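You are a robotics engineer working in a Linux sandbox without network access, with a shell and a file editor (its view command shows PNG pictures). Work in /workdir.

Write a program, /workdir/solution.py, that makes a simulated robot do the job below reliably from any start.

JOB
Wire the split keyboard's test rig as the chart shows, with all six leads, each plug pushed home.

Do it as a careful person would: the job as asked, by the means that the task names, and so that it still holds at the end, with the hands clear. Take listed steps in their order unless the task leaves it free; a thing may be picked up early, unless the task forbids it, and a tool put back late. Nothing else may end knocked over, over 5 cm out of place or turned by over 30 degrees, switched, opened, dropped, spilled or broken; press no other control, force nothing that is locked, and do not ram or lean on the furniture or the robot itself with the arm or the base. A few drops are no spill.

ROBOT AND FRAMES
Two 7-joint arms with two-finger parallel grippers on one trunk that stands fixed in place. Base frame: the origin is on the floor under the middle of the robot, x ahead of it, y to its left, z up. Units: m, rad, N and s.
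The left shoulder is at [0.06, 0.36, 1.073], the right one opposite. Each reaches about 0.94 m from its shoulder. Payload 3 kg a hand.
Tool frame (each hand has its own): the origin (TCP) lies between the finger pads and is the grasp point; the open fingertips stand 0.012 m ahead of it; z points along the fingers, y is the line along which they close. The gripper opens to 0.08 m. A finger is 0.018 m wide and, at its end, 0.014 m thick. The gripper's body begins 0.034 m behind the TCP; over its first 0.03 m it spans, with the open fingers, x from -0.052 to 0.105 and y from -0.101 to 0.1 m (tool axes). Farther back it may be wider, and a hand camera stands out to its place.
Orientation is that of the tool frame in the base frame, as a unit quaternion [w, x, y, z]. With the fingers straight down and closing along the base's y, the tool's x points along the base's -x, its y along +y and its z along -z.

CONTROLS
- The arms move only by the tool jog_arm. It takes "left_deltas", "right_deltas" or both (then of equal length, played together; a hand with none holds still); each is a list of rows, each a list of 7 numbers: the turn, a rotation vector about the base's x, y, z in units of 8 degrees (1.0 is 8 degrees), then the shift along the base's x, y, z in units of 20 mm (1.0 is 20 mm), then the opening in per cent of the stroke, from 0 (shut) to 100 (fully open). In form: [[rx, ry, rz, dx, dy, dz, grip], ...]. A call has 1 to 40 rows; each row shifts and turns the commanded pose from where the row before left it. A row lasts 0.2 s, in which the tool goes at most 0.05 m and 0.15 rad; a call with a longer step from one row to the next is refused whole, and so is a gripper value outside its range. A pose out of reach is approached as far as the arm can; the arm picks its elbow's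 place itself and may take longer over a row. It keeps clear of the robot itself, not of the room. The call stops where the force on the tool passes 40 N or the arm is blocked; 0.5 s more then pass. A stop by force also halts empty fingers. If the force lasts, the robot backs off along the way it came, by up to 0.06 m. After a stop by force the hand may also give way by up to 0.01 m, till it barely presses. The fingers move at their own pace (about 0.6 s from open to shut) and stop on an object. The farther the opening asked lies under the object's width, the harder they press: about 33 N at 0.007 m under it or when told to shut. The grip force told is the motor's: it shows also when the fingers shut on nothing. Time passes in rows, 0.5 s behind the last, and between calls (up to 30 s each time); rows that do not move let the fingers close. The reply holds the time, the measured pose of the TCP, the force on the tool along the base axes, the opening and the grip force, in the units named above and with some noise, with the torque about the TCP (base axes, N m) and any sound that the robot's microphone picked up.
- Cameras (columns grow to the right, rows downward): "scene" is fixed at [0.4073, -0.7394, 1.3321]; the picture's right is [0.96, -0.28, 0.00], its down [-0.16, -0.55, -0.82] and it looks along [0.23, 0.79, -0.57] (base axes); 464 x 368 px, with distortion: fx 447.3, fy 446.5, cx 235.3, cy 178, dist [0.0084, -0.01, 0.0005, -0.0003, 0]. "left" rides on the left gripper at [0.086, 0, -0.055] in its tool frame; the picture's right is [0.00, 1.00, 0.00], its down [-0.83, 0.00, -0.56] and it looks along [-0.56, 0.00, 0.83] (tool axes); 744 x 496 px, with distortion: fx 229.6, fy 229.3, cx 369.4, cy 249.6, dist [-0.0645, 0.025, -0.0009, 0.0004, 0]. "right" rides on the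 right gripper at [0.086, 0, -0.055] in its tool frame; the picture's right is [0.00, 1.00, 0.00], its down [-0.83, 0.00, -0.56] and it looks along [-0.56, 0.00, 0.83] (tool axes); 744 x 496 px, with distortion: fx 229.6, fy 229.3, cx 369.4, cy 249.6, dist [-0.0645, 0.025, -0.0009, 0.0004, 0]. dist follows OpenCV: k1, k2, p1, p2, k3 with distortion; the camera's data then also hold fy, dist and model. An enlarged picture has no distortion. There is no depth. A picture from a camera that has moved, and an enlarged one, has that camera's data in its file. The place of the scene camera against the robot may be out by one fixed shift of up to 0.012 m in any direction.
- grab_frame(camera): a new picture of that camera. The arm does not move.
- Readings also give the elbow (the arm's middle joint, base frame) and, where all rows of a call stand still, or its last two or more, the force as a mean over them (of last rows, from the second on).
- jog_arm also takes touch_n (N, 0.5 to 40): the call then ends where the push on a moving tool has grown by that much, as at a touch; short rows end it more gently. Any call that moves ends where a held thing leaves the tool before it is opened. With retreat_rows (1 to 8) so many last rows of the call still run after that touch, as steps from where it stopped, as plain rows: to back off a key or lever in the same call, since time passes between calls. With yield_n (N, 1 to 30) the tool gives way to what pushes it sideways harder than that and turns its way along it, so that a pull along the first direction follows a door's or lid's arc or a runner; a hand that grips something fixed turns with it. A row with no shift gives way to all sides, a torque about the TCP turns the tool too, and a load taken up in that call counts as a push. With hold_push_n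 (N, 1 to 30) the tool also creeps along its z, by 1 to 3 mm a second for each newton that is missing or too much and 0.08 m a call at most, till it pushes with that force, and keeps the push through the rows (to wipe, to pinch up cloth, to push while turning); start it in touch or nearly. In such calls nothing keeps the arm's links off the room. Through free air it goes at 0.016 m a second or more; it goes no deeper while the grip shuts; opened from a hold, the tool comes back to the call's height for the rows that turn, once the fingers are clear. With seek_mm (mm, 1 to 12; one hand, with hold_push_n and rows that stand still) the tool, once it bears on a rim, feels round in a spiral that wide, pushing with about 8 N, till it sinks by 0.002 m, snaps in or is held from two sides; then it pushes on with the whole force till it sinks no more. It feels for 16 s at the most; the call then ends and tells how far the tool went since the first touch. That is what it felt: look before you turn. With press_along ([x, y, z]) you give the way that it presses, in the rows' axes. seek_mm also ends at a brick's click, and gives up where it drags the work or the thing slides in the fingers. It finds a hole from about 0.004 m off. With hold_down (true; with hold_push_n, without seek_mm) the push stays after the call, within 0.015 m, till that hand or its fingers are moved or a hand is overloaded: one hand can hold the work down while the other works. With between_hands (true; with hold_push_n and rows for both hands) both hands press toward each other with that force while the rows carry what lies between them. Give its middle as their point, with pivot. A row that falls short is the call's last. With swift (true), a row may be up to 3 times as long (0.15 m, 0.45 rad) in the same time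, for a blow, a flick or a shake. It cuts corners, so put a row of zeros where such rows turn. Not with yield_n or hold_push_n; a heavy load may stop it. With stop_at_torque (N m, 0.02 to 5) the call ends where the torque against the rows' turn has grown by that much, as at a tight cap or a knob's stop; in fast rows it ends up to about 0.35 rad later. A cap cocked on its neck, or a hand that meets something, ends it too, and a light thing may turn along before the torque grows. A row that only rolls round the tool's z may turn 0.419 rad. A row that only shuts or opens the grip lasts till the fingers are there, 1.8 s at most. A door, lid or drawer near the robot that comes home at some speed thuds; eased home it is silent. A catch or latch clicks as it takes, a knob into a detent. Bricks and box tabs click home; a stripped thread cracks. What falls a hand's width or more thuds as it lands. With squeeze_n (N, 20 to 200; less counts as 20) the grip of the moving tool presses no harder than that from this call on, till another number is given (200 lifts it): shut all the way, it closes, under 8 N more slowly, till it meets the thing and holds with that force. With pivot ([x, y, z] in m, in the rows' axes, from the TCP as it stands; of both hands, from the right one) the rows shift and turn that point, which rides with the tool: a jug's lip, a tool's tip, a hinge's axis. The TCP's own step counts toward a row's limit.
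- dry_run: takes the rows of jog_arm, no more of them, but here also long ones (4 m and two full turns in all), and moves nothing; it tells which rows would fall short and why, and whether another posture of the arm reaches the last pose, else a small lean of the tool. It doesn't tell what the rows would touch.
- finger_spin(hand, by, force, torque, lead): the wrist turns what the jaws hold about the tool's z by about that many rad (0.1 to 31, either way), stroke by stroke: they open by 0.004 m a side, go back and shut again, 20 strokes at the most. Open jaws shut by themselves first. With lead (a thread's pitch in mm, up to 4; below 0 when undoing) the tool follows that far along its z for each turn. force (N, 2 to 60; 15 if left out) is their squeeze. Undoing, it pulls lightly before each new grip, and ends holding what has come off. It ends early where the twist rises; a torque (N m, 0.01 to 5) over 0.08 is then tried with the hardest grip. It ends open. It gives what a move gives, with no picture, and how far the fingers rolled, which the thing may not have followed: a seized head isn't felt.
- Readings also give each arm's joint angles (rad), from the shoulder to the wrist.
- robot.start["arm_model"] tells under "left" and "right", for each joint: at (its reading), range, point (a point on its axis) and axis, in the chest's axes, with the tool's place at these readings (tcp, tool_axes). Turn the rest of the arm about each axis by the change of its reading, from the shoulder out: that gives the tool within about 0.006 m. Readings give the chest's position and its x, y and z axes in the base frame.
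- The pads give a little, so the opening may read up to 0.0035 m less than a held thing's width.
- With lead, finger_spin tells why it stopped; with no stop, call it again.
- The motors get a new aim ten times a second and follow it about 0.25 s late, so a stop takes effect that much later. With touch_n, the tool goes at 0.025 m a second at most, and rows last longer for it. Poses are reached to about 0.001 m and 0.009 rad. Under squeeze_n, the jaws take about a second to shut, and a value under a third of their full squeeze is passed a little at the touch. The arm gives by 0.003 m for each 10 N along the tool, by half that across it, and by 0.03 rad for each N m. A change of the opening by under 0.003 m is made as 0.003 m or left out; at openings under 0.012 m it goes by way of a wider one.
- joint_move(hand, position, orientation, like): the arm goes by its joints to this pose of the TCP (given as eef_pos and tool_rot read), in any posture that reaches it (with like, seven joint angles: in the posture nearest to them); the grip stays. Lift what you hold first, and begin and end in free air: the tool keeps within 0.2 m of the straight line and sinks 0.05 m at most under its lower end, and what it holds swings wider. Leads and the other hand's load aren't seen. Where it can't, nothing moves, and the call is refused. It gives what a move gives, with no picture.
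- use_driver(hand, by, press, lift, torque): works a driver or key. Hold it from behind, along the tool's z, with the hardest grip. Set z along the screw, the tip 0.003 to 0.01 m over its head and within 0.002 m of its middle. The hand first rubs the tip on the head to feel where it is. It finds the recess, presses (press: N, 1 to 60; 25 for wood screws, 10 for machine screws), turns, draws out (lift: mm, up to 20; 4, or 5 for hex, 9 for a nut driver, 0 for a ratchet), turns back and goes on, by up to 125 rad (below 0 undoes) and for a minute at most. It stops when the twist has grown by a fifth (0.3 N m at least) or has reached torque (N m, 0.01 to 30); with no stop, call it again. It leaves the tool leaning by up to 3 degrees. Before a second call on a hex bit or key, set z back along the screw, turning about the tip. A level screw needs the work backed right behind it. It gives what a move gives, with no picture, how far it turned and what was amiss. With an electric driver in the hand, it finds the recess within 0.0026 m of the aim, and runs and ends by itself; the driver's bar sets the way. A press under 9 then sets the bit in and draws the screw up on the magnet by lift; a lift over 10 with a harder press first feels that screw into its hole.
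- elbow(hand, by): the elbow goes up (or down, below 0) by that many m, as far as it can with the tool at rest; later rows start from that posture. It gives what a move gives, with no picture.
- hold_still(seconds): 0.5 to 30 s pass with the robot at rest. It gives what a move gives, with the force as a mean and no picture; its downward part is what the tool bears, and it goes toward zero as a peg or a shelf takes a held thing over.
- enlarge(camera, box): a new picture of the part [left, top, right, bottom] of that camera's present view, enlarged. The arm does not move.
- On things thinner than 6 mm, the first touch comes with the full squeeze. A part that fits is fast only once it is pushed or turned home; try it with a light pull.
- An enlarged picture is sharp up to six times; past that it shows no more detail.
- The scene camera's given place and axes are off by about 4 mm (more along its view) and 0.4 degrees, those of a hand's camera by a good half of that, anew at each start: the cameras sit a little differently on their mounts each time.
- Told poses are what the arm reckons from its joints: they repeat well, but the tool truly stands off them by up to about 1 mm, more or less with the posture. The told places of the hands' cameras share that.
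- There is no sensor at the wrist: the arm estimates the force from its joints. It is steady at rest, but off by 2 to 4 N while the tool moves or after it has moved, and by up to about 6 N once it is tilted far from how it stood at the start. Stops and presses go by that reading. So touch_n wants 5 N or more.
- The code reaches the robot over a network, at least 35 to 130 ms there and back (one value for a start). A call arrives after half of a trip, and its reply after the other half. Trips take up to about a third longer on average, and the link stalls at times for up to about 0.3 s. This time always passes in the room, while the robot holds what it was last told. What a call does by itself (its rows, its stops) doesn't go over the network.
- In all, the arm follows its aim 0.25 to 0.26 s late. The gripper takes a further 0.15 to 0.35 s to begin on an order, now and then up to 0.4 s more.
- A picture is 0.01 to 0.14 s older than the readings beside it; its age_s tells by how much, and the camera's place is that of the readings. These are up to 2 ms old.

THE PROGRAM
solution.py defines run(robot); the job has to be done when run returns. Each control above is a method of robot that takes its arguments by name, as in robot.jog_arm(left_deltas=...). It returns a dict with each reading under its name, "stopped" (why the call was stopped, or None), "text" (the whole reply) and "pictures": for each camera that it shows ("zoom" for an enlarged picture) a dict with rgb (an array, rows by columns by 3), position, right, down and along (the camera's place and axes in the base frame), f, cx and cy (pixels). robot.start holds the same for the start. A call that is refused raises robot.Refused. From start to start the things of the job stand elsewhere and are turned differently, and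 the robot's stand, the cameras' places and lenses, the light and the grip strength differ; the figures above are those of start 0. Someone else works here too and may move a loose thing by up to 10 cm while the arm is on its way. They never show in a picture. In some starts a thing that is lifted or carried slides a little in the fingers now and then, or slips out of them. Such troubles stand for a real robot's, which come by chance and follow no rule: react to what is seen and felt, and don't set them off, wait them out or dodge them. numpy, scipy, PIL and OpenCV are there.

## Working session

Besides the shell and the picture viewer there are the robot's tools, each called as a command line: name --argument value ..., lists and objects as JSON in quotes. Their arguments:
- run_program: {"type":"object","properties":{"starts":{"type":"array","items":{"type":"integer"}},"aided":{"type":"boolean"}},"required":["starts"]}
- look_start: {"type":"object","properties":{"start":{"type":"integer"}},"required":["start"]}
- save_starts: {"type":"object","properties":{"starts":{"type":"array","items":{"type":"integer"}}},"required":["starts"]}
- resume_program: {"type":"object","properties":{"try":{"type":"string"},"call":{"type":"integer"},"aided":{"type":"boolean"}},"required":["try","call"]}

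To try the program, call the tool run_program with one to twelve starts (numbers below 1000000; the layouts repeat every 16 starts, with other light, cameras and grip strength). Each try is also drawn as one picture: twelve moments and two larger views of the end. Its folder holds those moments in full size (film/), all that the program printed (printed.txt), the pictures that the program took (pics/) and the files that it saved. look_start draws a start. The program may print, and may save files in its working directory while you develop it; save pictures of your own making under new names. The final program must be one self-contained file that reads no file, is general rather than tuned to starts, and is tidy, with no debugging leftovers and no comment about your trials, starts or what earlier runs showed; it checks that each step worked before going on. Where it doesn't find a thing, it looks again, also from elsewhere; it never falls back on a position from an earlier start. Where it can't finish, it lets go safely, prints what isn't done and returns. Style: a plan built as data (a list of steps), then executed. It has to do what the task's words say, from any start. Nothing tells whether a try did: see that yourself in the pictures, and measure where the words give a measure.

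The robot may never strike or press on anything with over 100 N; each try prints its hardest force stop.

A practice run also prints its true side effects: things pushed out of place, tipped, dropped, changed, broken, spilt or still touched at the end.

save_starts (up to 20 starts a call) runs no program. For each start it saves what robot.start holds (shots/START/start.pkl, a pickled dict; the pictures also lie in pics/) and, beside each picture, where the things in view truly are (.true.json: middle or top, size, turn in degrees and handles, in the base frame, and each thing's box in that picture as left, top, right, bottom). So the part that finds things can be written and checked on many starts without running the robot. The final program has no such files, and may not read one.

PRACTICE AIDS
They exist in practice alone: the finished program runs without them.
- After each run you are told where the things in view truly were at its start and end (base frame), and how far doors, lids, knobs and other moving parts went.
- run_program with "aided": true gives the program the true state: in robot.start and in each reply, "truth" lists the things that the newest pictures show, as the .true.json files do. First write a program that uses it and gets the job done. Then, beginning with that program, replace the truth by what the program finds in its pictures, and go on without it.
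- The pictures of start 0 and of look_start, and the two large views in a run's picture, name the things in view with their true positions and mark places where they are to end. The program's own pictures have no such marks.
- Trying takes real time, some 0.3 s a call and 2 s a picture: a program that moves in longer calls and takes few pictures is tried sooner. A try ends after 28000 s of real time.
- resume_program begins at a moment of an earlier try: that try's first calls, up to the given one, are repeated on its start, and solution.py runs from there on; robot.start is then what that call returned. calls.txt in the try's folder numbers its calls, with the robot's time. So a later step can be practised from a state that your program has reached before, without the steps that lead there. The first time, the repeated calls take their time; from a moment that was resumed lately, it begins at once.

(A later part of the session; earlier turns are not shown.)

```bash
cd /workdir && cat src/g_insert.py src/h_plan.py
```

```text
# ---------------------------------------------------------------- carrying and plugging in

APPROACHES = (    # the pin's ways to the socket, as (ahead, up); the low ones plough aside a cord that crosses it
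    ((0, 0.016), (0, 0.004)),
    ((-0.04, 0.007), (-0.012, 0.003), (0.014, 0.003), (0, 0.003)),
    ((-0.04, 0.05), (0.015, 0.05), (0.015, 0.003), (-0.014, 0.003), (0, 0.003)))


def upright_attitude(hand, socket):
    """The hand's attitude and joint angles for setting the held plug in the socket."""
    tool, joints, strain = plugging_attitude(hand, hand.held, socket)
    if np.isinf(strain):
        raise Setback("the plug sits too crooked for its socket")
    return tool, joints


def hang_and_lay(hand, lead, socket):
    """Lifts the whole lead free and lays its other plug down again, pointing away from the socket."""
    station, axes, mouth = hand.station, hand.axes, hand.station.sockets[socket]
    aside = (0.13 if hand.held.is_round else -0.02) * lead.onward(station, socket)
    wished = np.array([station.middle[0] - 0.2, mouth[1] + aside, station.bench])
    above = at_height(wished, station.bench + 0.42)
    hand.glide((hand.place + 0.03 * Z, axes), pace=0.012)
    way_up = (at_height(0.5 * (hand.place + above), station.bench + 0.2), axes), (above, axes)
    if hand.can_glide(*way_up):
        hand.glide(*way_up, pace=(0.022, 0.03))
    else:
        hand.glide((hand.place + 0.1 * Z, axes), pace=0.022)
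        hand.swing(above, attitude(180, 10), TURNED_BACK)
    lead.laid = landing = free_spot(hand.picture(), hand, lead.colour, wished, 0.055, 0.12)
    tool = upright_attitude(hand, socket)[0]
    away = unit((mouth - landing) * [1, 1, 0])
    above = at_height(landing - 0.045 * X - 0.02 * away, above[2])
    roomy = above - Y * SIDE[hand.name] * max(SIDE[hand.name] * above[1] - 0.17, 0)    # the wrist turns over here,
    roomy[0] = max(roomy[0], wished[0] - 0.01)                                         # well above the bench
    hand.swing(roomy, attitude(180, 10), TURNED_BACK)
    hand.swing(roomy - 0.02 * Z, tool, WRIST_OVER)
    hand.glide(*[(at_height(above + ahead * away, station.bench + height), tool)
                 for ahead, height in ((0, 0.40), (0, 0.33), (0.05, 0.27), (0.14, 0.15))], pace=0.015)


def bring_round(hand, socket):
    """Lifts a plug whose lead is already plugged in at its other end, and sets it upright."""
    station = hand.station
    place = np.array([station.middle[0] - 0.12, hand.place[1], station.top + 0.1])
    hand.glide((hand.place + 0.03 * Z, hand.axes), (place, hand.axes), pace=(0.012, 0.022))
    tool, joints = upright_attitude(hand, socket)
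    if hand.axes[0, 0] < 0.7:
        hand.swing(place, attitude(180, 10), TURNED_BACK)
    hand.swing(place, tool, [joints])


def sight_held(hand):
    """Measures how the plug sits between the fingers now."""
    view = hand.picture(hand.place + hand.axes @ hand.held.place, 0.025)
    plug = measure_held(view, hand.held, hand.place, hand.axes)
    if plug.quality < 0.3:
        raise Setback("the plug was not made out between the fingers")
    hand.held = plug


def rings_in_sight(view, station, socket, size):
    """The empty sockets of that socket's box that the view shows within the size of it, as name: place."""
    known, seen = station.sockets[socket], {}
    for colour, names in SOCKETS.items():
        for likeness, centre in find_rings(view, colour, known - size, known + size, known[2], size / 130):
            name = min(names, key=lambda n: np.linalg.norm(station.sockets[n] - centre))
            expected = np.linalg.norm(station.sockets[name] - centre) < 0.002
            if (expected or likeness > 0.82) and box_of(name) == box_of(socket) and name not in station.filled:
                seen.setdefault(name, centre)
    return seen


def follow_box(station, seen):
    """If the sockets were seen elsewhere than they were known to be, their whole box has been moved."""
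    old, new = np.array([station.sockets[name] for name in seen]), np.array(list(seen.values()))
    if abs(new - old).max() > 0.002:
        before, after = old - old.mean(0), new - new.mean(0)
        spin = turn(Z, np.degrees(np.arctan2(np.cross(before, after)[:, 2].sum(), (before * after).sum())))
        for name in station.sockets:
            if box_of(name) == box_of(next(iter(seen))):
                station.sockets[name] = new.mean(0) + spin @ (station.sockets[name] - old.mean(0))


def sight_box(hand, socket):
    """Checks that the socket's box is where it was. Says whether any of its sockets could be seen."""
    station = hand.station
    for size in (0.065, 0.14):
        seen = rings_in_sight(hand.picture(station.sockets[socket], size), station, socket, size)
        if seen:
            follow_box(station, seen)
            return True
    return False


def take_aim(hand, lead, socket):
    """Measures the held plug and the socket from just before it. Returns the pose in which they touch."""
    station, onward = hand.station, lead.onward(hand.station, socket)
    for look, (back, aside) in enumerate(((0.05, 0.018), (0.06, -0.018), (0.08, 0.035))):   # the cord hides what is ahead
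        tool = upright_attitude(hand, socket)[0]
        hover = station.sockets[socket] + [-back, onward * aside, 0.025] - tool @ hand.held.tip
        height = np.clip(hand.place[2], hover[2], hover[2] + 0.06)
        hand.glide((at_height(hover, height), tool), (hover, tool), pace=0.02)
        if look == 0:
            sight_held(hand)
        if sight_box(hand, socket):
            break
    tool = upright_attitude(hand, socket)[0]
    return station.sockets[socket] - tool @ hand.held.tip, tool


def feel_for_hole(hand, touch, reach):
    """Lets the pin feel round on the socket's rim, by up to the reach (mm). Says whether it went in."""
    station = hand.station
    ended = station.call("jog_arm", hold_push_n=10, seek_mm=reach, press_along=[0, 0, -1],
                         **{f"{hand.name}_deltas": [[0] * 7] * 3})
    went = re.search(r"first touch: \[.*, (.*?)\]", station.readings["text"])
    sank = "sank" in (ended or "") or (went and float(went[1]) < -0.002)
    return bool(sank or "snap" in station.heard or touch[2] - hand.place[2] > 0.005)


def push(hand, upright, force, lowest):
    """Pushes down with that force, keeping the plug upright and nudging it so that it cannot wedge.
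    Says whether it snapped in and stayed down: on a trapped cord it springs back."""
    station, ahead = hand.station, unit(hand.axes[:, 2] * [1, 1, 0])
    down = -Z - 0.2 * unit((hand.place - hand.shoulder) * [1, 1, 0])    # aimed straight down, the arm pushes outward too
    hand.jog((hand.place + 0.015 * down, hand.axes), pace=0.001, touch_n=7)
    aim, idle, step, nudges = hand.place, hand.force[2], 0.006 * down, [0.002, 0.002, -0.006, -0.002]
    for _ in range(20):
        if "snap" in station.heard or hand.place[2] < lowest:
            break
        aim += step
        if hand.jog((hand.place + step, hand.axes), pace=0.003):
            aim = hand.place
            break
        lean, missing = (upright - hand.place) @ ahead, force - (hand.force[2] - idle)
        if abs(lean) > 0.0025:
            step = np.clip(lean, -0.003, 0.003) * ahead
        elif missing > 1.5:
            step = min(missing / 2000, 0.0025) * down
        elif nudges:
            step = nudges.pop(0) * ahead
        else:
            break
    deepest = hand.place[2]
    hand.jog((2 * hand.place - aim, hand.axes), pace=0.006)    # takes the strain off
    snapped = "snap" in station.heard
    station.heard.discard("snap")
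    return snapped and hand.place[2] < deepest + 0.0008


def regrip(hand, place, shape):
    """Lets the plug stand in its socket by itself, and shuts the fingers on it again from that place."""
    hand.held = None
    hand.jog(opening=2 * shape.wide + 0.008)
    hand.glide((place, hand.axes), pace=0.004)
    hand.jog(opening=0)


def seat(hand, socket, touch):
    """Pushes the plug home by its body, then by its shoulder, where the fingers cannot slip. Says whether it is home;
    if it is not, the fingers hold its body afresh."""
    mouth, shape = hand.station.sockets[socket], hand.held.shape
    hold = nominal_hold(hand.held.colour, np.degrees(np.arccos(-hand.axes[2, 2])))
    if push(hand, touch, 19, touch[2] - shape.pin - 0.002):
        return True
    neck = mouth + (shape.body + 0.009) * Z - hand.axes @ [-0.009, 0, 0.010]
    regrip(hand, neck, shape)
    if push(hand, neck, 30, neck[2] - 0.013):
        return True
    regrip(hand, mouth + (0.005 - shape.pin) * Z - hand.axes @ hold.tip, shape)
    if hand.gap < shape.wide:
        raise Setback("the plug fell out of the socket")
    hand.hold(hold)
    return False


def insert(hand, lead, socket):
    """Aims the plug at the socket by sight, feels it into the hole and pushes it home."""
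    for attempt, approach in enumerate(2 * APPROACHES):
        touch, tool = take_aim(hand, lead, socket)
        way = [(touch + [ahead, 0, up], tool) for ahead, up in approach]
        if attempt and not hand.can_glide(*way):
            continue
        hand.station.heard.discard("snap")
        hand.glide(*way, pace=[0.01] + [0.004] * (len(way) - 1))
        if feel_for_hole(hand, touch, 3 if attempt < 2 else 5) and seat(hand, socket, touch):
            hand.station.filled.add(socket)
            return
        hand.glide((at_height(hand.place, touch[2] + 0.022), hand.axes), pace=0.006)
    raise Setback("the plug did not go home")


def inspect(station):
    """If a plug was heard to pop out, looks which sockets have lost theirs."""
    if "pop" not in station.heard:
        return
    for box, name in (("left", "left"), ("tester", "left"), ("right", "right")):
        hand, centre, views = take_turn(station, name), station.row(box).mean(0), []
        for aside in (0.05, -0.05):
            hand.go(centre + [-0.16, SIDE[name] * aside, 0.12], attitude(0, 25), UPRIGHT, STROKE)
            views.append(hand.picture(centre + [0.01, 0, 0.02], 0.075))
        for colour, sockets in SOCKETS.items():
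            for socket in [name for name in sockets if box_of(name) == box]:
                seen = [is_plugged(view, colour, station.sockets[socket]) for view in views]
                if not (all(seen) if colour == "white" else any(seen)):
                    station.filled.discard(socket)
    station.heard.discard("pop")


def plug_in(station, lead, socket):
    inspect(station)
    if socket in station.filled:
        return
    hand = pick_up(station, lead, socket)
    if lead.anchor(station) is None:
        hang_and_lay(hand, lead, socket)
    else:
        bring_round(hand, socket)
    insert(hand, lead, socket)
    let_go(hand)
# ---------------------------------------------------------------- the plan

CHART = (("red", "tester POWER L", "left POWER"),       # the back row first, while it can be reached
         ("red", "tester POWER R", "right POWER"),
         ("white", "tester USB", "left USB"),
         ("yellow", "tester SCAN L", "left SCAN"),
         ("yellow", "tester SCAN R", "right SCAN"),
         ("blue", "left LINK", "right LINK"))

Step = namedtuple("Step", "title action arguments vital", defaults=((), False))


def clear_hands(station):
    for hand in station.hands.values():
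        park(hand)


def make_plan():
    """Each lead is gone over twice, and then all once more; a step that finds its plug in place does nothing."""
    leads = [Lead(colour, tuple(ends)) for colour, *ends in CHART]
    pairs = [[Step(f"plug the {lead.colour} lead into {end}", plug_in, (lead, end)) for end in lead.ends]
             for lead in leads]
    return [Step("find the rig", survey, vital=True),
            *[step for pair in pairs for step in 2 * pair],
            *[step for pair in pairs for step in pair],
            Step("inspect the wiring", inspect),
            Step("clear the hands", clear_hands)]


def recover(station, step):
    """After a setback: lays down what is held and brings the hands up."""
    for hand in station.hands.values():
        if hand.held:
            with suppress(Setback):
                lay_down(hand, step.arguments[0])
        if hand.opening < 0.005 or hand.place[2] < station.top + 0.055:
            with suppress(Setback):
                let_go(hand)


def carry_out(station, step, attempts=3):
    for _ in range(attempts):
        try:
            step.action(station, *step.arguments)
            return True
        except Setback as setback:
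            print(f"{step.title}: {setback}")
            recover(station, step)
    return False


def run(robot):
    station = Station(robot)
    for step in make_plan():
        if not carry_out(station, step) and step.vital:
            break
    missing = [f"{colour} lead into {end}" for colour, *ends in CHART for end in ends if end not in station.filled]
    print("Not done: " + "; ".join(missing) if missing else "All six leads are plugged in.")
```

```bash
cd /workdir && cat src/b_vision.py src/c_plugs.py src/e_survey.py
```

```text
# ---------------------------------------------------------------- pictures

MAT_TINT = np.array([0.885, 1.0, 0.935], np.float32)   # the bench mat under white light
RING_RADIUS = 0.0096
RING_LOOK = {   # the mix of channels that sets a ring off from its box, and its hole's half sizes
    "red": ((1, -1, 0), (0.0036, 0.0036)),
    "yellow": ((0.5, 0.5, -1), (0.0022, 0.0022)),
    "blue": ((-1, 0, 1), (0.0022, 0.0022)),
    "white": ((0.33, 0.33, 0.33), (0.0026, 0.0064)),
}
CIRCLE = np.array([[np.cos(a), np.sin(a), 0] for a in np.arange(24) * np.pi / 12])


def ramp(value, low, high):
    return np.clip((value - low) / (high - low), 0, 1)


class View:
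    """A hand camera's picture, with the camera's place and with colours relative to the mat."""

    def __init__(self, picture, hand, tool_axes, mount=np.zeros(6), mat=None):
        self.hand, self.tool_axes, self.rgb = hand, tool_axes, picture["rgb"]
        self.told_place = np.array(picture["position"], float)
        self.told_axes = np.array([picture[k] for k in ("right", "down", "along")], float).T
        self.focal = np.array([picture["f"], picture.get("fy", picture["f"])], float)
        self.centre = np.array([picture["cx"], picture["cy"]], float)
        dist = picture.get("dist")
        self.dist = np.zeros(5) if dist is None else np.array(dist, float)
        self.mat, self.maps = mat, {}
        self.hidden = []    # sets of points whose hulls block the view
        self.remount(mount)

    def remount(self, mount):
        """Corrects the camera's place by a shift and a turn, both in tool axes."""
        self.place = self.told_place + self.tool_axes @ mount[:3]
        self.axes = Rotation.from_rotvec(self.tool_axes @ mount[3:]).as_matrix() @ self.told_axes

    def project(self, points):
        p = (np.asarray(points) - self.place) @ self.axes
        depth = np.maximum(p[..., 2], 1e-3)
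        x, y = p[..., 0] / depth, p[..., 1] / depth
        k1, k2, p1, p2, k3 = self.dist
        r = np.minimum(x * x + y * y, 9.0)
        gain = 1 + r * (k1 + r * (k2 + r * k3))
        bent = np.stack([x * gain + 2 * p1 * x * y + p2 * (r + 2 * x * x),
                         y * gain + p1 * (r + 2 * y * y) + 2 * p2 * x * y], -1)
        return self.centre + self.focal * bent

    def shows(self, points, border=0):
        uv = self.project(points)
        return ((uv >= border) & (uv <= np.array(self.rgb.shape[1::-1]) - 1 - border)).all(-1)

    def sample(self, image, points):
        """The image's values where the points are seen."""
        uv = np.clip(self.project(points), -9, 9999).astype(np.float32).reshape(-1, 2)
        rows = np.resize(uv, (len(uv) // 1000 + 1, 1000, 2))
        values = cv2.remap(image, rows, None, cv2.INTER_LINEAR).reshape(-1, *image.shape[2:])
        return values[:len(uv)].reshape(points.shape[:-1] + image.shape[2:])

    def balanced(self):
        """The picture without its colour cast, and with the shadows on the mat evened out."""
        if "balanced" not in self.maps:
            rgb = cv2.GaussianBlur((self.rgb / self.mat).astype(np.float32), (0, 0), 0.4 + self.focal[0] / 1200)
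            level = rgb[::4, ::4, 1]
            bare = ((np.ptp(rgb[::4, ::4], axis=-1) < 0.07 * level) & (abs(level - 0.85) < 0.4)).astype(np.float32)
            total, share = (cv2.GaussianBlur(part, (0, 0), self.focal[0] / 90) + 0.05 for part in (level * bare, bare))
            self.maps["balanced"] = rgb * MAT_TINT / cv2.resize(total / share, rgb.shape[1::-1])[..., None]
        return self.maps["balanced"]

    def tint(self, name):
        """For each pixel, how far it leans towards that lead's colour, and its brightness on a log scale."""
        if ("tint", name) not in self.maps:
            r, g, b = np.moveaxis(self.balanced(), -1, 0)
            level = np.maximum(np.maximum(r, g), b) + 0.25
            if name == "red":
                lean = r - g - 0.6 * np.maximum(g - b, 0)
            elif name == "yellow":
                lean = 1.3 * (np.minimum(r, g) - b)
            elif name == "blue":
                lean = b - (r + g) / 2 - 0.05 * level
            else:
                cast = np.maximum(np.ptp([r, g, b], axis=0) - 0.1 * level, 0) + 3 * np.maximum(g - (r + b) / 2, 0)
                lean = level * (0.12 + 0.4 * np.log(level)) - cast
            self.maps["tint", name] = np.dstack([lean / level, np.log(level - 0.15)]).astype(np.float32)
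        return self.maps["tint", name]

    def colour(self, name):
        """For each pixel, from 0 to 1, how much it has that lead's colour."""
        if name not in self.maps:
            self.maps[name] = ramp(self.tint(name)[..., 0], 0.06, 0.28)
            for points in self.hidden:
                cv2.fillConvexPoly(self.maps[name], cv2.convexHull(self.project(points).astype(np.int32)), 0)
        return self.maps[name]


def level_grid(low, high, z, step):
    xs, ys = np.arange(low[0], high[0], step), np.arange(low[1], high[1], step)
    return np.stack(np.meshgrid(xs, ys, [z], indexing="ij"), -1)[:, :, 0]


def mat_colour(view, low, high, z):
    """The colour that most of that part of the bench has."""
    grid = level_grid(low, high, z, 0.004)
    return np.median(view.sample(view.rgb, grid)[view.shows(grid)], axis=0)


def find_rings(view, colour, low, high, z, step=0.001):
    """The socket rings of one colour in a level rectangle, best first, as (likeness, centre)."""
    grid = level_grid(low, high, z, step)
    rgb = view.sample(view.balanced(), grid)
    weights, hole = RING_LOOK[colour]
    tint = rgb @ np.array(weights, np.float32)
    reach = int(0.0125 / step)
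    x, y = np.mgrid[-reach:reach + 1, -reach:reach + 1] * step
    radius = np.hypot(x, y)
    slot = np.maximum(abs(x) - hole[0], abs(y) - hole[1]) if hole[0] != hole[1] else radius - hole[0]
    drop = 0.6 if colour == "white" else 1    # the box is grey, and lighter than the hole
    model = (1 - drop * ramp(radius - RING_RADIUS, -0.001, 0.001)) * ramp(slot, -0.001, 0.001)
    likeness = np.nan_to_num(cv2.matchTemplate(tint, model.astype(np.float32), cv2.TM_CCOEFF_NORMED))
    peaks = (likeness > 0.72) & (likeness == cv2.dilate(likeness, np.ones((reach, reach), np.uint8)))
    found = []
    for i, j in zip(*np.nonzero(peaks[1:-1, 1:-1])):
        patch = likeness[i:i + 3, j:j + 3].astype(float)
        shift = [(a - c) / (2 * (a - 2 * b + c) - 1e-9) for a, b, c in (patch[:, 1], patch[1])]
        centre = grid[i + 1 + reach, j + 1 + reach] + step * np.array(shift + [0])
        rim, around = centre + 0.0078 * CIRCLE, centre + 0.0122 * CIRCLE
        unbroken = np.sort(view.sample(view.colour(colour), rim))[1] > 0.4
        contrast = np.median(view.sample(view.balanced(), rim).max(-1)) \
            - 1.2 * np.median(view.sample(view.balanced(), around)[:, 1])
        if unbroken and contrast > 0:
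            found.append((patch[1, 1], centre))
    return sorted(found, key=lambda ring: -ring[0])


def adjust(sightings, sockets, top):
    """Fits the sockets' places, their height and both cameras' mounts to (view, socket, pixel) sightings."""
    names = list(sockets)
    views = list({id(view): view for view, _, _ in sightings}.values())
    seen = [([names.index(name) for v, name, _ in sightings if v is view],
             np.array([uv for v, _, uv in sightings if v is view])) for view in views]

    def unpack(x):
        places = np.c_[x[13:].reshape(-1, 2), np.full(len(names), x[12])]
        return dict(zip(HANDS, x[:12].reshape(2, 6))), places

    def misfit(x):
        mounts, places = unpack(x)
        parts = [x[:12] / np.tile([0.003] * 3 + [0.005] * 3, 2), [(x[12] - top) / 0.01]]
        for view, (index, pixels) in zip(views, seen):
            view.remount(mounts[view.hand])
            parts.append((view.project(places[index]) - pixels).ravel() / 0.5)
        return np.concatenate(parts)

    guess = np.r_[np.zeros(12), top, np.array([sockets[name][:2] for name in names]).ravel()]
    best = least_squares(misfit, guess, loss="soft_l1", x_scale=0.001, max_nfev=25)
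    error = np.median(np.abs(misfit(best.x)[13:])) * 0.5
    mounts, places = unpack(best.x)
    return mounts, dict(zip(names, places)), error


def identify(views, low, high, top):
    """Names the rings that the views agree on. Returns the sockets and their sightings, or None."""
    sockets, sightings = {}, []
    for colour, names in SOCKETS.items():
        groups = []
        for view in views:
            for likeness, centre in find_rings(view, colour, low, high, top):
                group = next((g for g in groups if np.linalg.norm(g[0][2] - centre) < 0.014), None)
                if group is None:
                    groups.append(group := [])
                group.append((likeness, view, centre))
        groups = sorted((g for g in groups if len(g) > 1), key=lambda g: -sum(r[0] for r in g))[:len(names)]
        if len(groups) < len(names):
            return None
        for name, group in zip(names, sorted(groups, key=lambda g: -g[0][2][1])):
            sockets[name] = np.median([centre for _, _, centre in group], axis=0)
            sightings += [(view, name, view.project(centre)) for _, view, centre in group]
    row = np.array([sockets[name] for name in FRONT_ROW])
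    in_order = np.all(np.diff(row[:, 1]) < -0.025) and np.ptp(row[:, 0]) < 0.06
    return (sockets, sightings) if in_order else None


# ---------------------------------------------------------------- plugs

Shape = namedtuple("Shape", "pin body wide thin")   # lengths of pin and body, the body's half sizes
SHAPES = {
    "red": Shape(0.009, 0.026, 0.006, 0.006),
    "yellow": Shape(0.014, 0.025, 0.0055, 0.0055),
    "blue": Shape(0.014, 0.025, 0.0055, 0.0055),
    "white": Shape(0.009, 0.026, 0.008, 0.0045),
}
RELIEF = 0.011   # the sleeve between body and cord


@dataclass
class Plug:
    colour: str
    place: np.ndarray    # the middle of the body
    axes: np.ndarray     # columns: towards the pin, across the wide side, across the thin side
    quality: float = 0.0

    @property
    def shape(self):
        return SHAPES[self.colour]

    @property
    def along(self):
        return self.axes[:, 0]

    @property
    def is_round(self):
        return self.shape.wide == self.shape.thin

    @property
    def roll(self):
        """By how many degrees a flat plug is tipped on to its edge."""
        return 0 if self.is_round else np.degrees(np.arctan(self.axes[2, 1] / (self.axes[2, 2] + 1e-9)))

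    @property
    def tip(self):
        return self.place + self.along * (self.shape.body / 2 + self.shape.pin)

    @property
    def rear(self):
        return self.place - self.along * self.shape.body / 2

    def centred(self):
        """In the tool frame: this plug, set square and midway between the fingers."""
        along = unit(self.along * [1, 0, 1])
        return Plug(self.colour, self.place * [1, 0, 1], np.c_[along, Y, np.cross(along, Y)])

    def moved(self, shift, axes):
        return Plug(self.colour, shift + axes @ self.place, axes @ self.axes, self.quality)


def plug_axes(azimuth, pitch, roll=0.0):
    """Axes of a plug that points at the azimuth and by the pitch downwards (degrees; arrays allowed)."""
    angles = np.stack(np.broadcast_arrays(azimuth, pitch, roll), -1)
    return Rotation.from_euler("ZYX", angles, degrees=True).as_matrix()


def plug_likeness(view, colour, places, alongs):
    """For many guessed plugs: how well the colour fills body and relief and stays out of their surround."""
    shape = SHAPES[colour]
    half, edge = shape.body / 2, shape.wide + 0.003
    inside = [(a, b) for a in np.linspace(-half + 0.002, half - 0.002, 5) for b in (-0.0034, 0, 0.0034)]
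    inside += [(-half - a, 0) for a in (0.003, 0.006, 0.009, 0.012, 0.016)]
    outside = [(a, b) for a in np.linspace(-half, half, 4) for b in (-edge, edge)]
    outside += [(-half - a, b) for a in (0.007, 0.012) for b in (-0.006, 0.006)]
    outside += [(half + 0.006, b) for b in (-0.004, 0, 0.004)] if colour != "white" else \
        [(half + 0.014, b) for b in (-0.003, 0, 0.003)]
    spots = np.array(inside + outside)
    weights = np.r_[np.full(len(inside), 1 / len(inside)), np.full(len(outside), -1 / len(outside))]
    across = unit(np.cross(alongs, places - view.place) + 1e-9)
    points = places[:, None] + spots[:, :1] * alongs[:, None] + spots[:, 1:] * across[:, None]
    return view.sample(view.colour(colour), points) @ weights


def spot_plugs(view, colour, low, high, z):
    """Plugs that seem to lie level at that height in a rectangle, best first."""
    grid = level_grid(low, high, z, 0.001)
    thickness = cv2.distanceTransform((view.sample(view.colour(colour), grid) > 0.5).astype(np.uint8),
                                      cv2.DIST_L2, 3)
    thick = (thickness > 3.2) & (cv2.dilate(thickness, np.ones((21, 21), np.uint8)) < 17)
    places = grid[::2, ::2][thick[::2, ::2]]
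    if not len(places):
        return []
    axes = plug_axes(np.arange(0, 360, 10), 0)
    scores = plug_likeness(view, colour, np.repeat(places, len(axes), 0),
                           np.tile(axes[:, :, 0], (len(places), 1))).reshape(len(places), -1)
    plugs = []
    for k in np.argsort(-scores.max(1)):
        if scores[k].max() < 0.55:
            break
        plug = Plug(colour, places[k], axes[scores[k].argmax()], scores[k].max())
        if all(np.linalg.norm(((plug.place - p.place) @ p.axes / [0.028, 0.010, 1])) > 1 for p in plugs):
            plugs.append(plug)
    return plugs


@lru_cache
def plug_edges(colour, flanks):
    """Short pieces of the edges of body and relief: their middles, their spans and the normals of their two faces."""
    _, body, wide, thin = SHAPES[colour]
    disc = CIRCLE[::2, [2, 0, 1]] * 1.025
    if wide == thin:
        rings = [(body / 2, disc * wide), (0.0011 - body / 2, disc * wide), (-body / 2, disc * (wide - 0.0011))]
    else:
        section = np.array([[0, a * wide, b * thin] for a in (-1, 1) for b in (-1, 1)])
        rings = [(end * (body / 2 - 0.0002), section - np.sign(section) * [0, 0.0001, 0.0002]) for end in (-1, 1)]
    pieces = []
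    for part in (rings, [(-body / 2, disc * 0.0039), (-body / 2 - RELIEF, disc * 0.0025)]):
        corners = np.concatenate([ring + x * X for x, ring in part])
        hull = ConvexHull(corners)
        for face, k in np.ndindex(hull.neighbors.shape):
            normal, other = hull.equations[[face, hull.neighbors[face, k]], :3]
            start, end = corners[np.delete(hull.simplices[face], k)]
            if face < hull.neighbors[face, k] and normal @ other < 0.999 and (flanks or abs(end - start)[0] < 0.02):
                count = int(np.linalg.norm(end - start) / 0.0045) + 1
                span = (end - start) / count * np.sign(np.cross(normal, other) @ (end - start))
                pieces += [(start + (n + 0.5) / count * (end - start), span, normal, other) for n in range(count)]
    return np.array(pieces, np.float32).transpose(1, 0, 2)


def edge_support(view, colour, flanks, places, axes, reach):
    """For many guessed poses: the lengths of the edges in sight, and how much of them the picture bears out."""
    middles, spans, normals, others = plug_edges(colour, flanks)
    sights = middles - np.einsum("ni,nij->nj", view.place - places, axes).astype(np.float32)[:, None]
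    facing, other_facing = (sights * normals).sum(-1) < 0, (sights * others).sum(-1) < 0
    crease = facing & other_facing & ((normals * others).sum(-1) < 0.8) & (reach < 0.0008)
    under_cord = middles[:, 0] < 0.001 - SHAPES[colour].body / 2 - RELIEF
    guess, piece = np.nonzero((facing != other_facing) & ~under_cord | crease)
    facing, crease = facing[guess, piece], crease[guess, piece]
    across = np.cross(spans[piece], unit(sights[guess, piece])) * np.where(facing, -1, 1)[:, None]
    points = places[guess] + np.einsum("nij,nj->ni", axes[guess], middles[piece])
    gripped_box = colour == "white" and not flanks    # its shaded side takes on the colour of the mat
    faint = (np.linalg.norm(middles[piece, 1:], axis=1) < 0.0042) | (crease & (not gripped_box))
    lengths = np.linalg.norm(across, axis=1) * np.where(faint, 0.4, 1)
    outward = reach * np.einsum("nij,nj->ni", axes[guess], unit(across + 1e-9))
    inside, outside = (view.sample(view.tint(colour), points + side * outward) for side in (-1, 1))
    step = inside - outside
    shading = ramp(abs(step[:, 1]), 0.03 + 100 * reach, 0.15 + 200 * reach) * (reach < 0.0008)
    support = np.maximum(shading * np.where(faint | gripped_box, 1, 0.4), ramp(step[:, 0], 0.02, 0.2))
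    support *= ramp(inside[:, 1], -0.85, -0.45) if gripped_box else ramp(inside[:, 0], -0.06, 0.04)
    return np.bincount(guess, lengths, len(places)), np.bincount(guess, lengths * support, len(places))


def fit_plug(views, colour, flanks, pose, low, high, reach, cost):
    """The plug whose edges best fit the views. pose turns rows of numbers between low and high into places and axes."""
    dice = np.random.default_rng(0)
    trials = dice.uniform(low, high, (12000, len(low))) * dice.choice([1, 1, 0.3], (12000, 1))
    for reach in np.geomspace(reach, 0.00025, 12):
        places, axes = pose(trials)
        lengths, borne = np.mean([edge_support(view, colour, flanks, places, axes, reach) for view in views], axis=0)
        best = trials[np.argsort(abs(trials) @ cost - (borne - 0.3 * lengths))[:60]]
        a, b, c = best[dice.integers(0, len(best), (3, 800))]
        noise = dice.normal(0, 20 * reach, a.shape) * np.subtract(high, low) * dice.choice([0.3, 0.3, 1, 1, 8], a.shape)
        trials = np.r_[best, np.clip(a + dice.uniform(0, 0.8, (800, 1)) ** 2 * (b - c) + noise, low, high)]
    places, axes = pose(np.median(best[:9], axis=0)[None])
    quality = min(borne[0] / lengths[0] for lengths, borne in
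                  (edge_support(view, colour, flanks, places, axes, 0.0004) for view in views))
    return Plug(colour, places[0], axes[0], quality)


def measure_lying(views, guess):
    """The plug's full pose from two or more views; the guess has to be about right as seen from the first."""
    sight = unit(guess.place - views[0].place)
    ways = np.array([guess.along, np.cross(Z, guess.along), sight / sight[2]])

    def pose(trials):
        return guess.place + trials[:, :3] @ ways, plug_axes(heading(guess.along) + trials[:, 3], *trials[:, 4:].T)

    roll = 0 if guess.is_round else 100
    return fit_plug(views, guess.colour, True, pose, [-0.01, -0.003, -0.003, -25, -25, -roll],
                    [0.01, 0.003, 0.04, 25, 75, roll], 0.003, np.zeros(6))


def is_plugged(view, colour, mouth):
    """Whether the view shows a plug standing in the socket with this mouth."""
    if colour == "white":    # its body hardly stands out from the box, but it hides the ring
        return not find_rings(view, colour, mouth - 0.022, mouth + 0.022, mouth[2], 0.0005)
    feet = level_grid(mouth - 0.012, mouth + 0.013, mouth[2], 0.002).reshape(-1, 1, 3)
    body = np.array([[0, aside, up] for aside in (-0.0035, 0, 0.0035) for up in np.linspace(0.006, 0.024, 6)])
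    return view.sample(view.colour(colour), feet + body).mean(1).max() > 0.6


def measure_held(view, held, place, axes):
    """The plug's pose in the tool frame, from a picture of the fingers and the pose it last had."""
    held, half = held.centred(), held.shape.body / 2
    sight = unit(held.rear - (view.place - place) @ axes)
    ways = np.array([sight, Y, unit(np.cross(sight, Y))])

    def pose(trials):
        turned = Rotation.from_euler("YZ", trials[:, 3:5], degrees=True).as_matrix() @ held.axes \
            @ plug_axes(0, 0, trials[:, 5])
        return place + (held.rear + trials[:, :3] @ ways + half * turned[:, :, 0]) @ axes.T, axes @ turned

    span = np.array([0.02, 0.0013, 0.009, 35, 2, 1e-6 if held.is_round else 7])
    low, high = -span, span.copy()
    high[3] = np.degrees(np.arccos(held.along[2])) - 61    # seen end-on, a plug fits any picture of its rear
    plug = fit_plug([view], held.colour, False, pose, low, high, 0.0007, np.array([5, 0, 2, 7, 1, 1]) / 1000 / span)
    return plug.moved(-axes.T @ place, axes.T)
# ---------------------------------------------------------------- finding the rig

PARKED = np.array([0.37, 0.50, 0.97])


def park(hand):
    place = PARKED * [1, SIDE[hand.name], 1]
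    if np.linalg.norm(hand.place - place) > 0.02:
        hand.go(place, attitude(-45 * SIDE[hand.name], 45), UPRIGHT, STROKE)


def take_turn(station, name):
    """That hand, with the other one out of its way."""
    for hand in station.hands.values():
        if hand.name != name:
            park(hand)
    return station.hands[name]


def look_at_rig(station, centre, looks):
    """Pictures from both hands; a look is (ahead, outward, height, tilt, roll) from the centre."""
    views = []
    for name in HANDS:
        hand, side = take_turn(station, name), SIDE[name]
        for ahead, outward, height, tilt, roll in looks:
            hand.go(centre + [ahead, side * outward, height], attitude(0, tilt, side * roll),
                    WRIST_OVER if roll == 180 else UPRIGHT, STROKE)
            view = hand.picture()
            if hand.mat is None:
                view.mat = hand.mat = mat_colour(view, centre + [-0.2, -0.15, 0], centre + [-0.08, 0.15, 0], station.bench)
            views.append(view)
    return views


def survey(station):
    """Finds the twelve sockets and calibrates the hand cameras on them."""
    centre, views, found = np.array([0.74, 0.0, station.top]), [], None
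    low, high = centre - [0.16, 0.45, 0], centre + [0.2, 0.45, 0]
    for ahead, outward, roll in ((-0.07, 0.05, 0), (-0.04, 0.10, 25), (-0.10, 0.0, -25)):
        views += look_at_rig(station, centre, [(ahead, outward, 0.19, 10, roll), (ahead, outward + 0.1, 0.17, 20, roll)])
        found = identify(views, low, high, station.top)
        if found:
            break
    if not found:
        raise Setback("the rig's sockets were not found")
    station.sockets = found[0]
    for outward in (0.08, 0.11, 0.05):
        views = look_at_rig(station, station.middle, [(-0.07, outward, 0.12, 10, -50), (-0.07, outward, 0.12, 10, 60),
                                                      (-0.07, 0.02, 0.08, 70, 180)]) + views
        found = identify(views, station.middle - [0.05, 0.28, 0], station.middle + [0.08, 0.28, 0], station.top)
        if found:
            mounts, sockets, error = adjust(found[1], found[0], station.top)
            if error < 0.4:
                station.sockets, station.top = sockets, sockets["tester USB"][2]
                for name, hand in station.hands.items():
                    hand.mount = mounts[name]
                return
    raise Setback("the rig's sockets could not be measured")
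```

```bash
cd /workdir && cat devwrap.py ed.py ss.sh lg.sh sl.sh; cat t45.py
```

```text
# ================= dev only
import pickle as _pk, copy as _cp, time as _tm, traceback as _tb, os as _os
np.set_printoptions(precision=4, suppress=True, linewidth=200)
_LOG = open('log.txt', 'w'); _N = [0, 0.0]
def _log(*a): print(*a, file=_LOG, flush=True)
def _slim(o):
    if isinstance(o, View): o = _cp.copy(o); o.maps = {}; return ('View', dict(o.__dict__))
    if isinstance(o, Plug): return ('Plug', dict(o.__dict__))
    if isinstance(o, Hand): return ('Hand', dict(name=o.name, readings={k: v for k, v in o.station.readings.items() if k not in ('pictures',)}, held=_slim(o.held), mount=o.mount, mat=o.mat))
    if isinstance(o, Station): return ('Station', {k: _slim(v) for k, v in o.__dict__.items() if k not in ('robot', 'readings')})
    if isinstance(o, Lead): return dict(o.__dict__)
    if isinstance(o, (list, tuple)): return [_slim(x) for x in o]
    if isinstance(o, dict): return {k: _slim(v) for k, v in o.items()}
    return o
def _show(o):
    if isinstance(o, Plug):
        e = Rotation.from_matrix(o.axes).as_euler('ZYX', degrees=True)
        return '<%s %s az%.0f p%.1f r%.0f q%.2f>' % (o.colour, o.place, *e, o.quality)
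    if isinstance(o, Hand): return o.name + (' held(%s ang %.1f q%.2f)' % (o.held.place * 1000, np.degrees(np.arctan2(-o.held.along[0], o.held.along[2])), o.held.quality) if o.held else '')
    if isinstance(o, (View, Station)): return '.'
    if isinstance(o, Lead): return o.colour
    if isinstance(o, (list, tuple)): return '[' + ' '.join(_show(x) for x in o) + ']'
    if isinstance(o, np.ndarray) and o.ndim > 1: return 'M'
    if isinstance(o, float): return '%.4f' % o
    return str(o)[:200]
_OBS = [False]; _VIEWS = []; _TRUTH = [None]
_os.makedirs('dump', exist_ok=True)
def _watch(name, dump=False):
    if name not in globals(): return
    f = globals()[name]
    def g(*a, **k):
        if name == 'inspect' and 'pop' not in a[0].heard or name == 'plug_in' and a[2] in a[0].filled and 'pop' not in a[0].heard: return f(*a, **k)
        t = _tm.process_time(); n0 = len(_VIEWS); pre = _slim(a) if dump else None; r = None
        if name.startswith(('plug_in', 'recover', 'inspect', 'press')): _log('==', _N[0], name, _show(a))
        try:
            r = f(*a, **k); return r
        except Setback as e:
            _log('  !!', name, e); raise
        finally:
            _log('  >', _N[0], name, _show(a), '->', _show(r), 'cpu %.1f' % (_tm.process_time() - t))
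            if dump: _pk.dump(dict(args=pre, after=_slim(a), result=_slim(r), views=_slim(_VIEWS[n0:]), truth=_TRUTH[0]), open('dump/%03d_%s.pkl' % (_N[0], name), 'wb'))
    globals()[name] = g
for _n in ('find_plug', 'examine', 'sight_held', 'sight_box', 'survey', 'free_spot', 'inspect'): _watch(_n, True)
for _n in ('close_on', 'hang_and_lay', 'bring_round', 'insert', 'let_go', 'lay_down', 'plug_in', 'loose_plugs', 'elbow_room', 'recover', 'grip_for_shifting', 'grip_for_plugging', 'push', 'seat', 'feel_for_hole', 'regrip', 'is_plugged', 'resting_place', 'take_aim'): _watch(_n)
_cg = Hand.can_glide
def _cg2(self, *p):
    r = _cg(self, *p)
    if not r: _log('  > NOGLIDE', _N[0], self.name, [x[0] for x in p])
    return r
Hand.can_glide = _cg2
_pic = Hand.picture
def _pic2(self, *a, **k):
    v = _pic(self, *a, **k)
    for o in _VIEWS[:-6]: o.maps = {}
    _VIEWS.append(v); return v
Hand.picture = _pic2
class _Rob:
    def __init__(s, r): s._r = r; s.start = r.start; s.Refused = r.Refused
    def __getattr__(s, n):
        def f(**k):
            _N[0] += 1
            try: o = getattr(s._r, n)(**k)
            except s.Refused as e: _log(_N[0], n, 'REFUSED', e); raise
            if o.get('truth'): _TRUTH[0] = o['truth']
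            if 'left_eef_pos' in o:
                h = k.get('hand') or ('left' if 'left_deltas' in k else 'right'); _N[1] = o['time_s']
                ex = [l for l in o['text'].split('\n') if 'heard' in l or 'first touch' in l]
                z = Rotation.from_quat(np.roll(o[h + '_tool_rot'], -1)).as_matrix()[:, 2]
                if n != 'hold_still': _log(_N[0], 't%.0f' % o['time_s'], n[:5], h[0], len(k.get(h + '_deltas', ())), o[h + '_eef_pos'], 'z', z.round(2), 'gap', o[h + '_finger_gap'], 'F', o[h + '_wrist_force'], 'q', np.round(o[h + '_joint angles'], 2), 'STOP %s' % o['stopped'] if o['stopped'] else '', 'T%d' % k['touch_n'] if 'touch_n' in k else '', *ex)
                if _OBS[0] and _N[0] > 30 and n != 'hold_still' and o[h + '_finger_gap'] < 0.06:
                    other = 'left' if h == 'right' else 'right'
                    if abs(o[other + '_eef_pos'][1]) > 0.47:
                        pic = s._r.enlarge(camera=other, box=[190, 70, 560, 320])['pictures']['zoom']
                        _os.makedirs('obs', exist_ok=True); cv2.imwrite('obs/%03d.jpg' % _N[0], pic['rgb'][:, :, ::-1])
                if k.get('touch_n', 0) == 10:
                    c = s.start['pictures']['scene']; p = (np.array(o[h + '_eef_pos']) - c['position']) @ np.array([c[a] for a in ('right', 'down', 'along')]).T
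                    u, v = int(c['cx'] + c['f'] * p[0] / p[2]), int(c['cy'] + c['f'] * p[1] / p[2])
                    pic = s._r.enlarge(camera='scene', box=[u - 35, v - 28, u + 35, v + 28])['pictures']['zoom']
                    _os.makedirs('obs', exist_ok=True); cv2.imwrite('obs/%03d.jpg' % _N[0], pic['rgb'][:, :, ::-1])
            else: _log(_N[0], n, k.get('box', ''))
            return o
        return f
_run = run
def run(robot):
    try: _run(_Rob(robot))
    except Exception: _log(_tb.format_exc()); raise
def sub(f,a,b):
    f='/workdir/src/'+f; s=open(f).read(); assert s.count(a)==1,(f,a,s.count(a)); open(f,'w').write(s.replace(a,b))
def cut(f,a,b,new):
    f='/workdir/src/'+f; s=open(f).read(); i=s.index(a); j=len(s) if b is None else s.index(b,i); open(f,'w').write(s[:i]+new+s[j:])
#!/bin/bash
# ss.sh RUN : one line a step
python - "$@" <<'P'
import sys,re,glob
for R in sorted(sum((glob.glob('/workdir/runs/'+a) for a in sys.argv[1:]),[])):
    print('#',R.split('/')[-1]); out=[]; seek=None
    for l in open(R+'/log.txt'):
        if l.startswith('=='):
            m=re.match(r'== (\d+) (\w+) \[\. ?(.*)\]',l)
            out.append('\n%s %s:'%(m[1],m[3].replace('tester','t').replace('left','l').replace('right','r')[:22]) if m[2]=='plug_in' else ' '+m[2].upper()+m[1])
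        elif '!! plug_in' in l: out.append(' !!'+l.split('plug_in')[1].strip()[:60])
        elif 'NOGLIDE' in l: out.append(' nogl')
        elif 'REFUSED' in l: out.append(' ref')
        elif 'limit at' in l: out.append(' F40@'+l.split()[0])
        elif 'blocked' in l: out.append(' BLK@'+l.split()[0])
        elif 'grip_for_shifting' in l: out.append(' sh' if '-> True' in l else ' sh-')
        elif 'grip_for_plugging' in l and '-> False' in l: out.append(' g-')
        elif ' examine ' in l and '-> [None' in l: out.append(' ex-')
        elif ' feel_for_hole ' in l: seek=int(l.split()[1]); out.append('' if '-> True' in l else ' miss')
        elif ' push [' in l: out.append(' p%d%s'%(int(l.split()[1])-seek-2,'' if '-> True' in l else '-FAIL')); seek=int(l.split()[1])
        elif ' regrip ' in l: out.append(' regrip'); seek=int(l.split()[1])
        elif 'Traceback' in l: out.append(' CRASH')
        if 'heard' in l and ('pop' in l or 'thud' in l): out.append(' %s@%s'%('POP' if 'pop' in l else 'thud',l.split()[0]))
    steps=''.join(out).strip().split('\n')
    print(' | '.join(s if len(s.split(':')[1].split())>1 else s.split(':')[1].strip() for s in steps if s.split(':')[1].split()))
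P
#!/bin/bash
# short log
grep -v "^[0-9]* \(grab\|enlarge\)\|recover\|elbow_room\|loose_plugs\|> [0-9]* \(plug_in\|let_go\|bring_round\|insert\|hang_and\)" /workdir/runs/$1/log.txt | sed -e 's/ q \[[^]]*\]//' -e 's/ cpu [0-9.]*//' -e 's/  */ /g' -e 's/STOP stopped in row . (.* hand)/STOP/' -e 's/; the commanded pose now lies on the row.s line, as far along as the tool got//' -e 's/; the commanded pose is now the measured one//' -e 's/the force on the tool changed by as much as was asked/touch/' -e 's/it sank and bears again, or is held from two sides/sank/' -e 's/the [a-z]* tool went since the first touch/went/' | awk -v a=$2 -v b=$3 '{n=($1=="=="||$1==">")?$2:$1; if(n+0>0)m=n+0; if(m>=a&&m<=b)print}' | cut -c1-${4:-200}
#!/bin/bash
/workdir/lg.sh $1 $2 $3 260 | grep "==\|!!\|STOP\|went\|heard\|examine\|sight_held\|REFUS\|grip_for_shifting\|push \[\|free_spot${4:+\|$4}" | sed -e 's/examine \[.*\] ->/examine/' -e 's/ F \[[^]]*\]//' -e 's/free_spot.*->/spot/' -e 's/sight_held \[[a-z]* held//' -e 's/grip_for_shifting.*->/shift/' -e 's/push \[.*->/push/' -e 's/topple.*/topple/' -e 's/jog_a //' -e 's/ \.\]$//' -e 's/\] -> None//' -e 's/ z \[[^]]*\]//' -e 's/plug_in \[\. //' | awk '!/!! plug_in/' | cut -c1-130
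from lib import *
for R in sorted(glob.glob('runs/01[2-8]*')+glob.glob('runs/02[47]*')):
    out=[]; S=None
    for f in sorted(glob.glob(R+'/dump/*find_plug.pkl')+glob.glob(R+'/dump/*examine.pkl'),key=lambda f:int(f.split('/')[-1].split('_')[0])):
        d=pickle.load(open(f,'rb'))
        if 'find_plug' in f: S=d['args'][0][1]; lead=d['args'][1]; continue
        if lead['colour']!='white' or not d['result'] or not d['result'][0]: continue
        p=Plug(**d['result'][0][1]); a=[S['sockets'][e] for e in lead['ends'] if e in S['filled']]
        if a: v=p.rear-a[0]; out.append('[%d d%d h%d r%d]'%((heading(v))%360-180,np.hypot(*v[:2])*1000,heading(p.along)%360-180,p.roll))
        else: out.append('r%d'%p.roll)
    print(R[5:].replace('start',''),' '.join(out))
```

```bash
cd /workdir && ./ss.sh '027_*' '024_*'; python t45.py | tail -50
```

```text
# 024_start50
p4 | p7 | 105 red t POWER R: sh sh p3 | p10 | 215 white t USB: sh sh p3 | 290 white l USB: sh sh sh g- sh POP@380 !!the plug sits too crooked for its socket RECOVER408 | 420 white l USB: sh sh g- sh- p3 | p3 | p3 | p4 | p4 | 699 blue l LINK: sh p3 | 757 blue r LINK: p4 INSPECT795 | p5 | INSPECT845
# 024_start55
p3 | p3 | 96 red t POWER R: ref p3 | p2 | p5 | p3 | 225 yellow t SCAN L: sh sh p7 | 305 yellow l SCAN: sh sh p5 | p3 | p2 | p3 | 472 blue r LINK: p5 INSPECT510 | INSPECT510
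# 024_start59
38 red t POWER L: ref p3 | p2 | p3 | p2 | p3 | p3 | 229 yellow t SCAN L: p10-FAIL regrip p5 | 283 yellow l SCAN: sh sh p8 | 356 yellow t SCAN R: g- sh p4 | 412 yellow r SCAN: ref p3 | 443 blue l LINK: p10-FAIL regrip p5 | 494 blue r LINK: p2 INSPECT525 | INSPECT525
# 024_start60
p3 | p3 | 95 red t POWER R: sh p3 | 148 red r POWER: sh p2 | p3 | p3 | p14 | p6 | p4 | p3 | p4 | 438 blue r LINK: p2 INSPECT465 | INSPECT465
# 024_start61
p3 | 68 red l POWER: sh p3 | p4 | 152 red r POWER: F40@166 g- sh p3 | 208 white t USB: thud@224 !!the plug slipped out of the fingers RECOVER224 | p2 | p4 | p4 | p4 | p5 | p3 | p4 | 460 blue r LINK: p3 INSPECT489 | INSPECT489
# 024_start62
p4 | p3 | p4 | p3 | p3 | 201 white l USB: sh p3 | p4 | 286 yellow l SCAN: sh p5 | p5 | p3 | p5 | 439 blue r LINK: p4 INSPECT477 | INSPECT477
# 024_start64
p8 | 73 red l POWER: sh p3 | 123 red t POWER R: p10-FAIL regrip p3 | p2 | p4 | p3 | p5 | p3 | 328 yellow t SCAN R: thud@349 !!the plug slipped out of the fingers RECOVER349 | p3 | p2 | p5 | 458 blue r LINK: p3 INSPECT486 | INSPECT486
# 024_start65
p3 | p5 | 103 red t POWER R: F40@117 p3 | p14 | p3 | 215 white l USB: sh sh sh p3 | p3 | p5 | p4 | p4 | p6 | 483 blue r LINK: p5 INSPECT514 | INSPECT514
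# 027_start66
36 red t POWER L: nogl p4 | p3 | 109 red t POWER R: sh p3 | 169 red r POWER: sh p3 | 222 white t USB: p17-FAIL regrip p0-FAIL regrip !!the plug fell out of the socket RECOVER280 | 282 white t USB: ex- ex- ex- sh sh sh !!the plug could not be gripped RECOVER375 | 377 white t USB: sh sh sh sh sh sh !!the right arm fell short: None RECOVER498 nogl | 509 white l USB: thud@525 !!the plug slipped out of the fingers RECOVER525 | 527 white l USB: sh p4 | 588 white t USB: sh sh sh sh sh sh !!the plug could not be gripped RECOVER712 | 712 white t USB: sh sh p0-FAIL regrip p16-FAIL regrip POP@805 p3 | INSPECT818 | p6 | p6 | p3 | 958 yellow r SCAN: !!the plug sits too crooked for its socket RECOVER982 | p3 | p3 | p3
# 027_start67
p3 | p3 | p3 | p2 | 176 white t USB: miss miss p6 | p6 | p9 | p5 | p3 | p5 | p5 | p5
# 027_start71
p3 | p10 | 111 red t POWER R: F40@125 g- sh p3 | p3 | p2 | p3 | 281 yellow t SCAN L: g- sh p8 | p4 | p4 | p4 | p3 | p2
# 027_start75
p3 | p3 | p3 | p2 | p3 | 217 white l USB: sh sh p4 | p10 | p4 | 380 yellow t SCAN R: g- sh p2 | 447 yellow r SCAN: ref p4 | p3 | p4
012_33 
012_43 r-2 [4 d166 h10 r2]
012_44 r3 [9 d183 h18 r2]
012_47 r0 r-1 [-20 d240 h-9 r88] [20 d177 h32 r1]
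013_33 r-2 [-7 d168 h-4 r-1]
013_43 r-2 [2 d155 h15 r2]
013_44 r3 [9 d182 h17 r1]
013_50 r0 [-1 d139 h19 r2]
014_43 r-1 [2 d149 h10 r3]
014_44 r3 [-4 d153 h4 r-3]
014_50 r1 [20 d169 h9 r3]
014_52 r1 [11 d182 h10 r3]
015_50 
016_50 r1 [8 d177 h-20 r20] [1 d176 h-9 r33] [2 d177 h-10 r32] [2 d177 h-10 r32] [1 d177 h-10 r33] [2 d177 h-8 r32] [1 d177 h-10 r32] [2 d177 h-8 r33] [2 d178 h-10 r33] [1 d178 h-12 r33] [1 d177 h-11 r31] [1 d176 h-9 r32] [2 d177 h-9 r32] [1 d177 h-10 r32] [1 d177 h-10 r32]
016_53 r4 [10 d222 h21 r-85] [4 d192 h47 r3] [7 d184 h33 r-8]
016_54 r-2 [6 d217 h29 r2]
016_55 r1 [13 d206 h37 r3]
016_56 r-1 [26 d140 h31 r2]
016_57 r-3 r-37 r-31 r-29 r-13 r-6 r22 r2 r-26 r-42 r-33 r-37
016_58 r-1 [25 d146 h30 r-88] [5 d174 h13 r2] [10 d178 h12 r2]
016_63 r2 [-25 d203 h-10 r-2]
017_50 
018_50 r-89 r-78 r1 [11 d173 h13 r1]
018_55 r-5 [8 d212 h23 r-87] [-1 d183 h31 r89] [14 d197 h50 r-88] [5 d186 h50 r-54] [-2 d185 h29 r88] [12 d197 h46 r-67] [-2 d181 h29 r88] [11 d195 h43 r-85] [3 d187 h39 r-70] [3 d186 h36 r-84] [2 d183 h43 r-63] [-2 d182 h27 r88] [10 d197 h38 r-88] [3 d188 h35 r-77] [3 d184 h35 r-85]
018_56 r0 [-1 d208 h20 r-2]
018_57 r-2 [7 d212 h30 r2]
024_50 r86 r86 r-1 [10 d176 h27 r-88] [-35 d235 h-29 r87] [34 d235 h30 r-88] [-30 d246 h-61 r32] [-31 d224 h-6 r-3] [-33 d227 h10 r-2] [-30 d232 h0 r-2] [-29 d223 h-7 r-2] [-38 d233 h31 r-4] [49 d165 h-23 r-2]
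024_55 r-6 [14 d185 h25 r3]
024_59 r-3 [4 d186 h15 r3]
024_60 r-2 [28 d145 h17 r2]
024_61 r-2 r-2 [3 d207 h26 r2]
024_62 r0 [14 d128 h16 r-87] [-37 d233 h-34 r-2]
024_64 r-2 [-4 d212 h18 r-2]
024_65 r-2 [4 d215 h14 r-88] [-38 d248 h-38 r87] [32 d236 h44 r-80] [-43 d248 h-26 r-3]
027_66 r2 r89 r88 r88 r88 r89 r89 r89 r88 r88 r-1 r-89 r1 [1 d149 h-57 r89] [35 d234 h17 r77] [-4 d195 h-33 r75] [36 d234 h21 r66] [-5 d192 h-23 r80] [36 d233 h22 r51] [-4 d192 h-24 r69] [37 d235 h22 r40] [-6 d193 h-5 r11]
027_67 r-1 [0 d228 h-4 r-2]
027_71 r2 [9 d164 h17 r3]
027_75 r1 [5 d221 h14 r-88] [-32 d240 h-48 r88] [26 d228 h65 r3]
```

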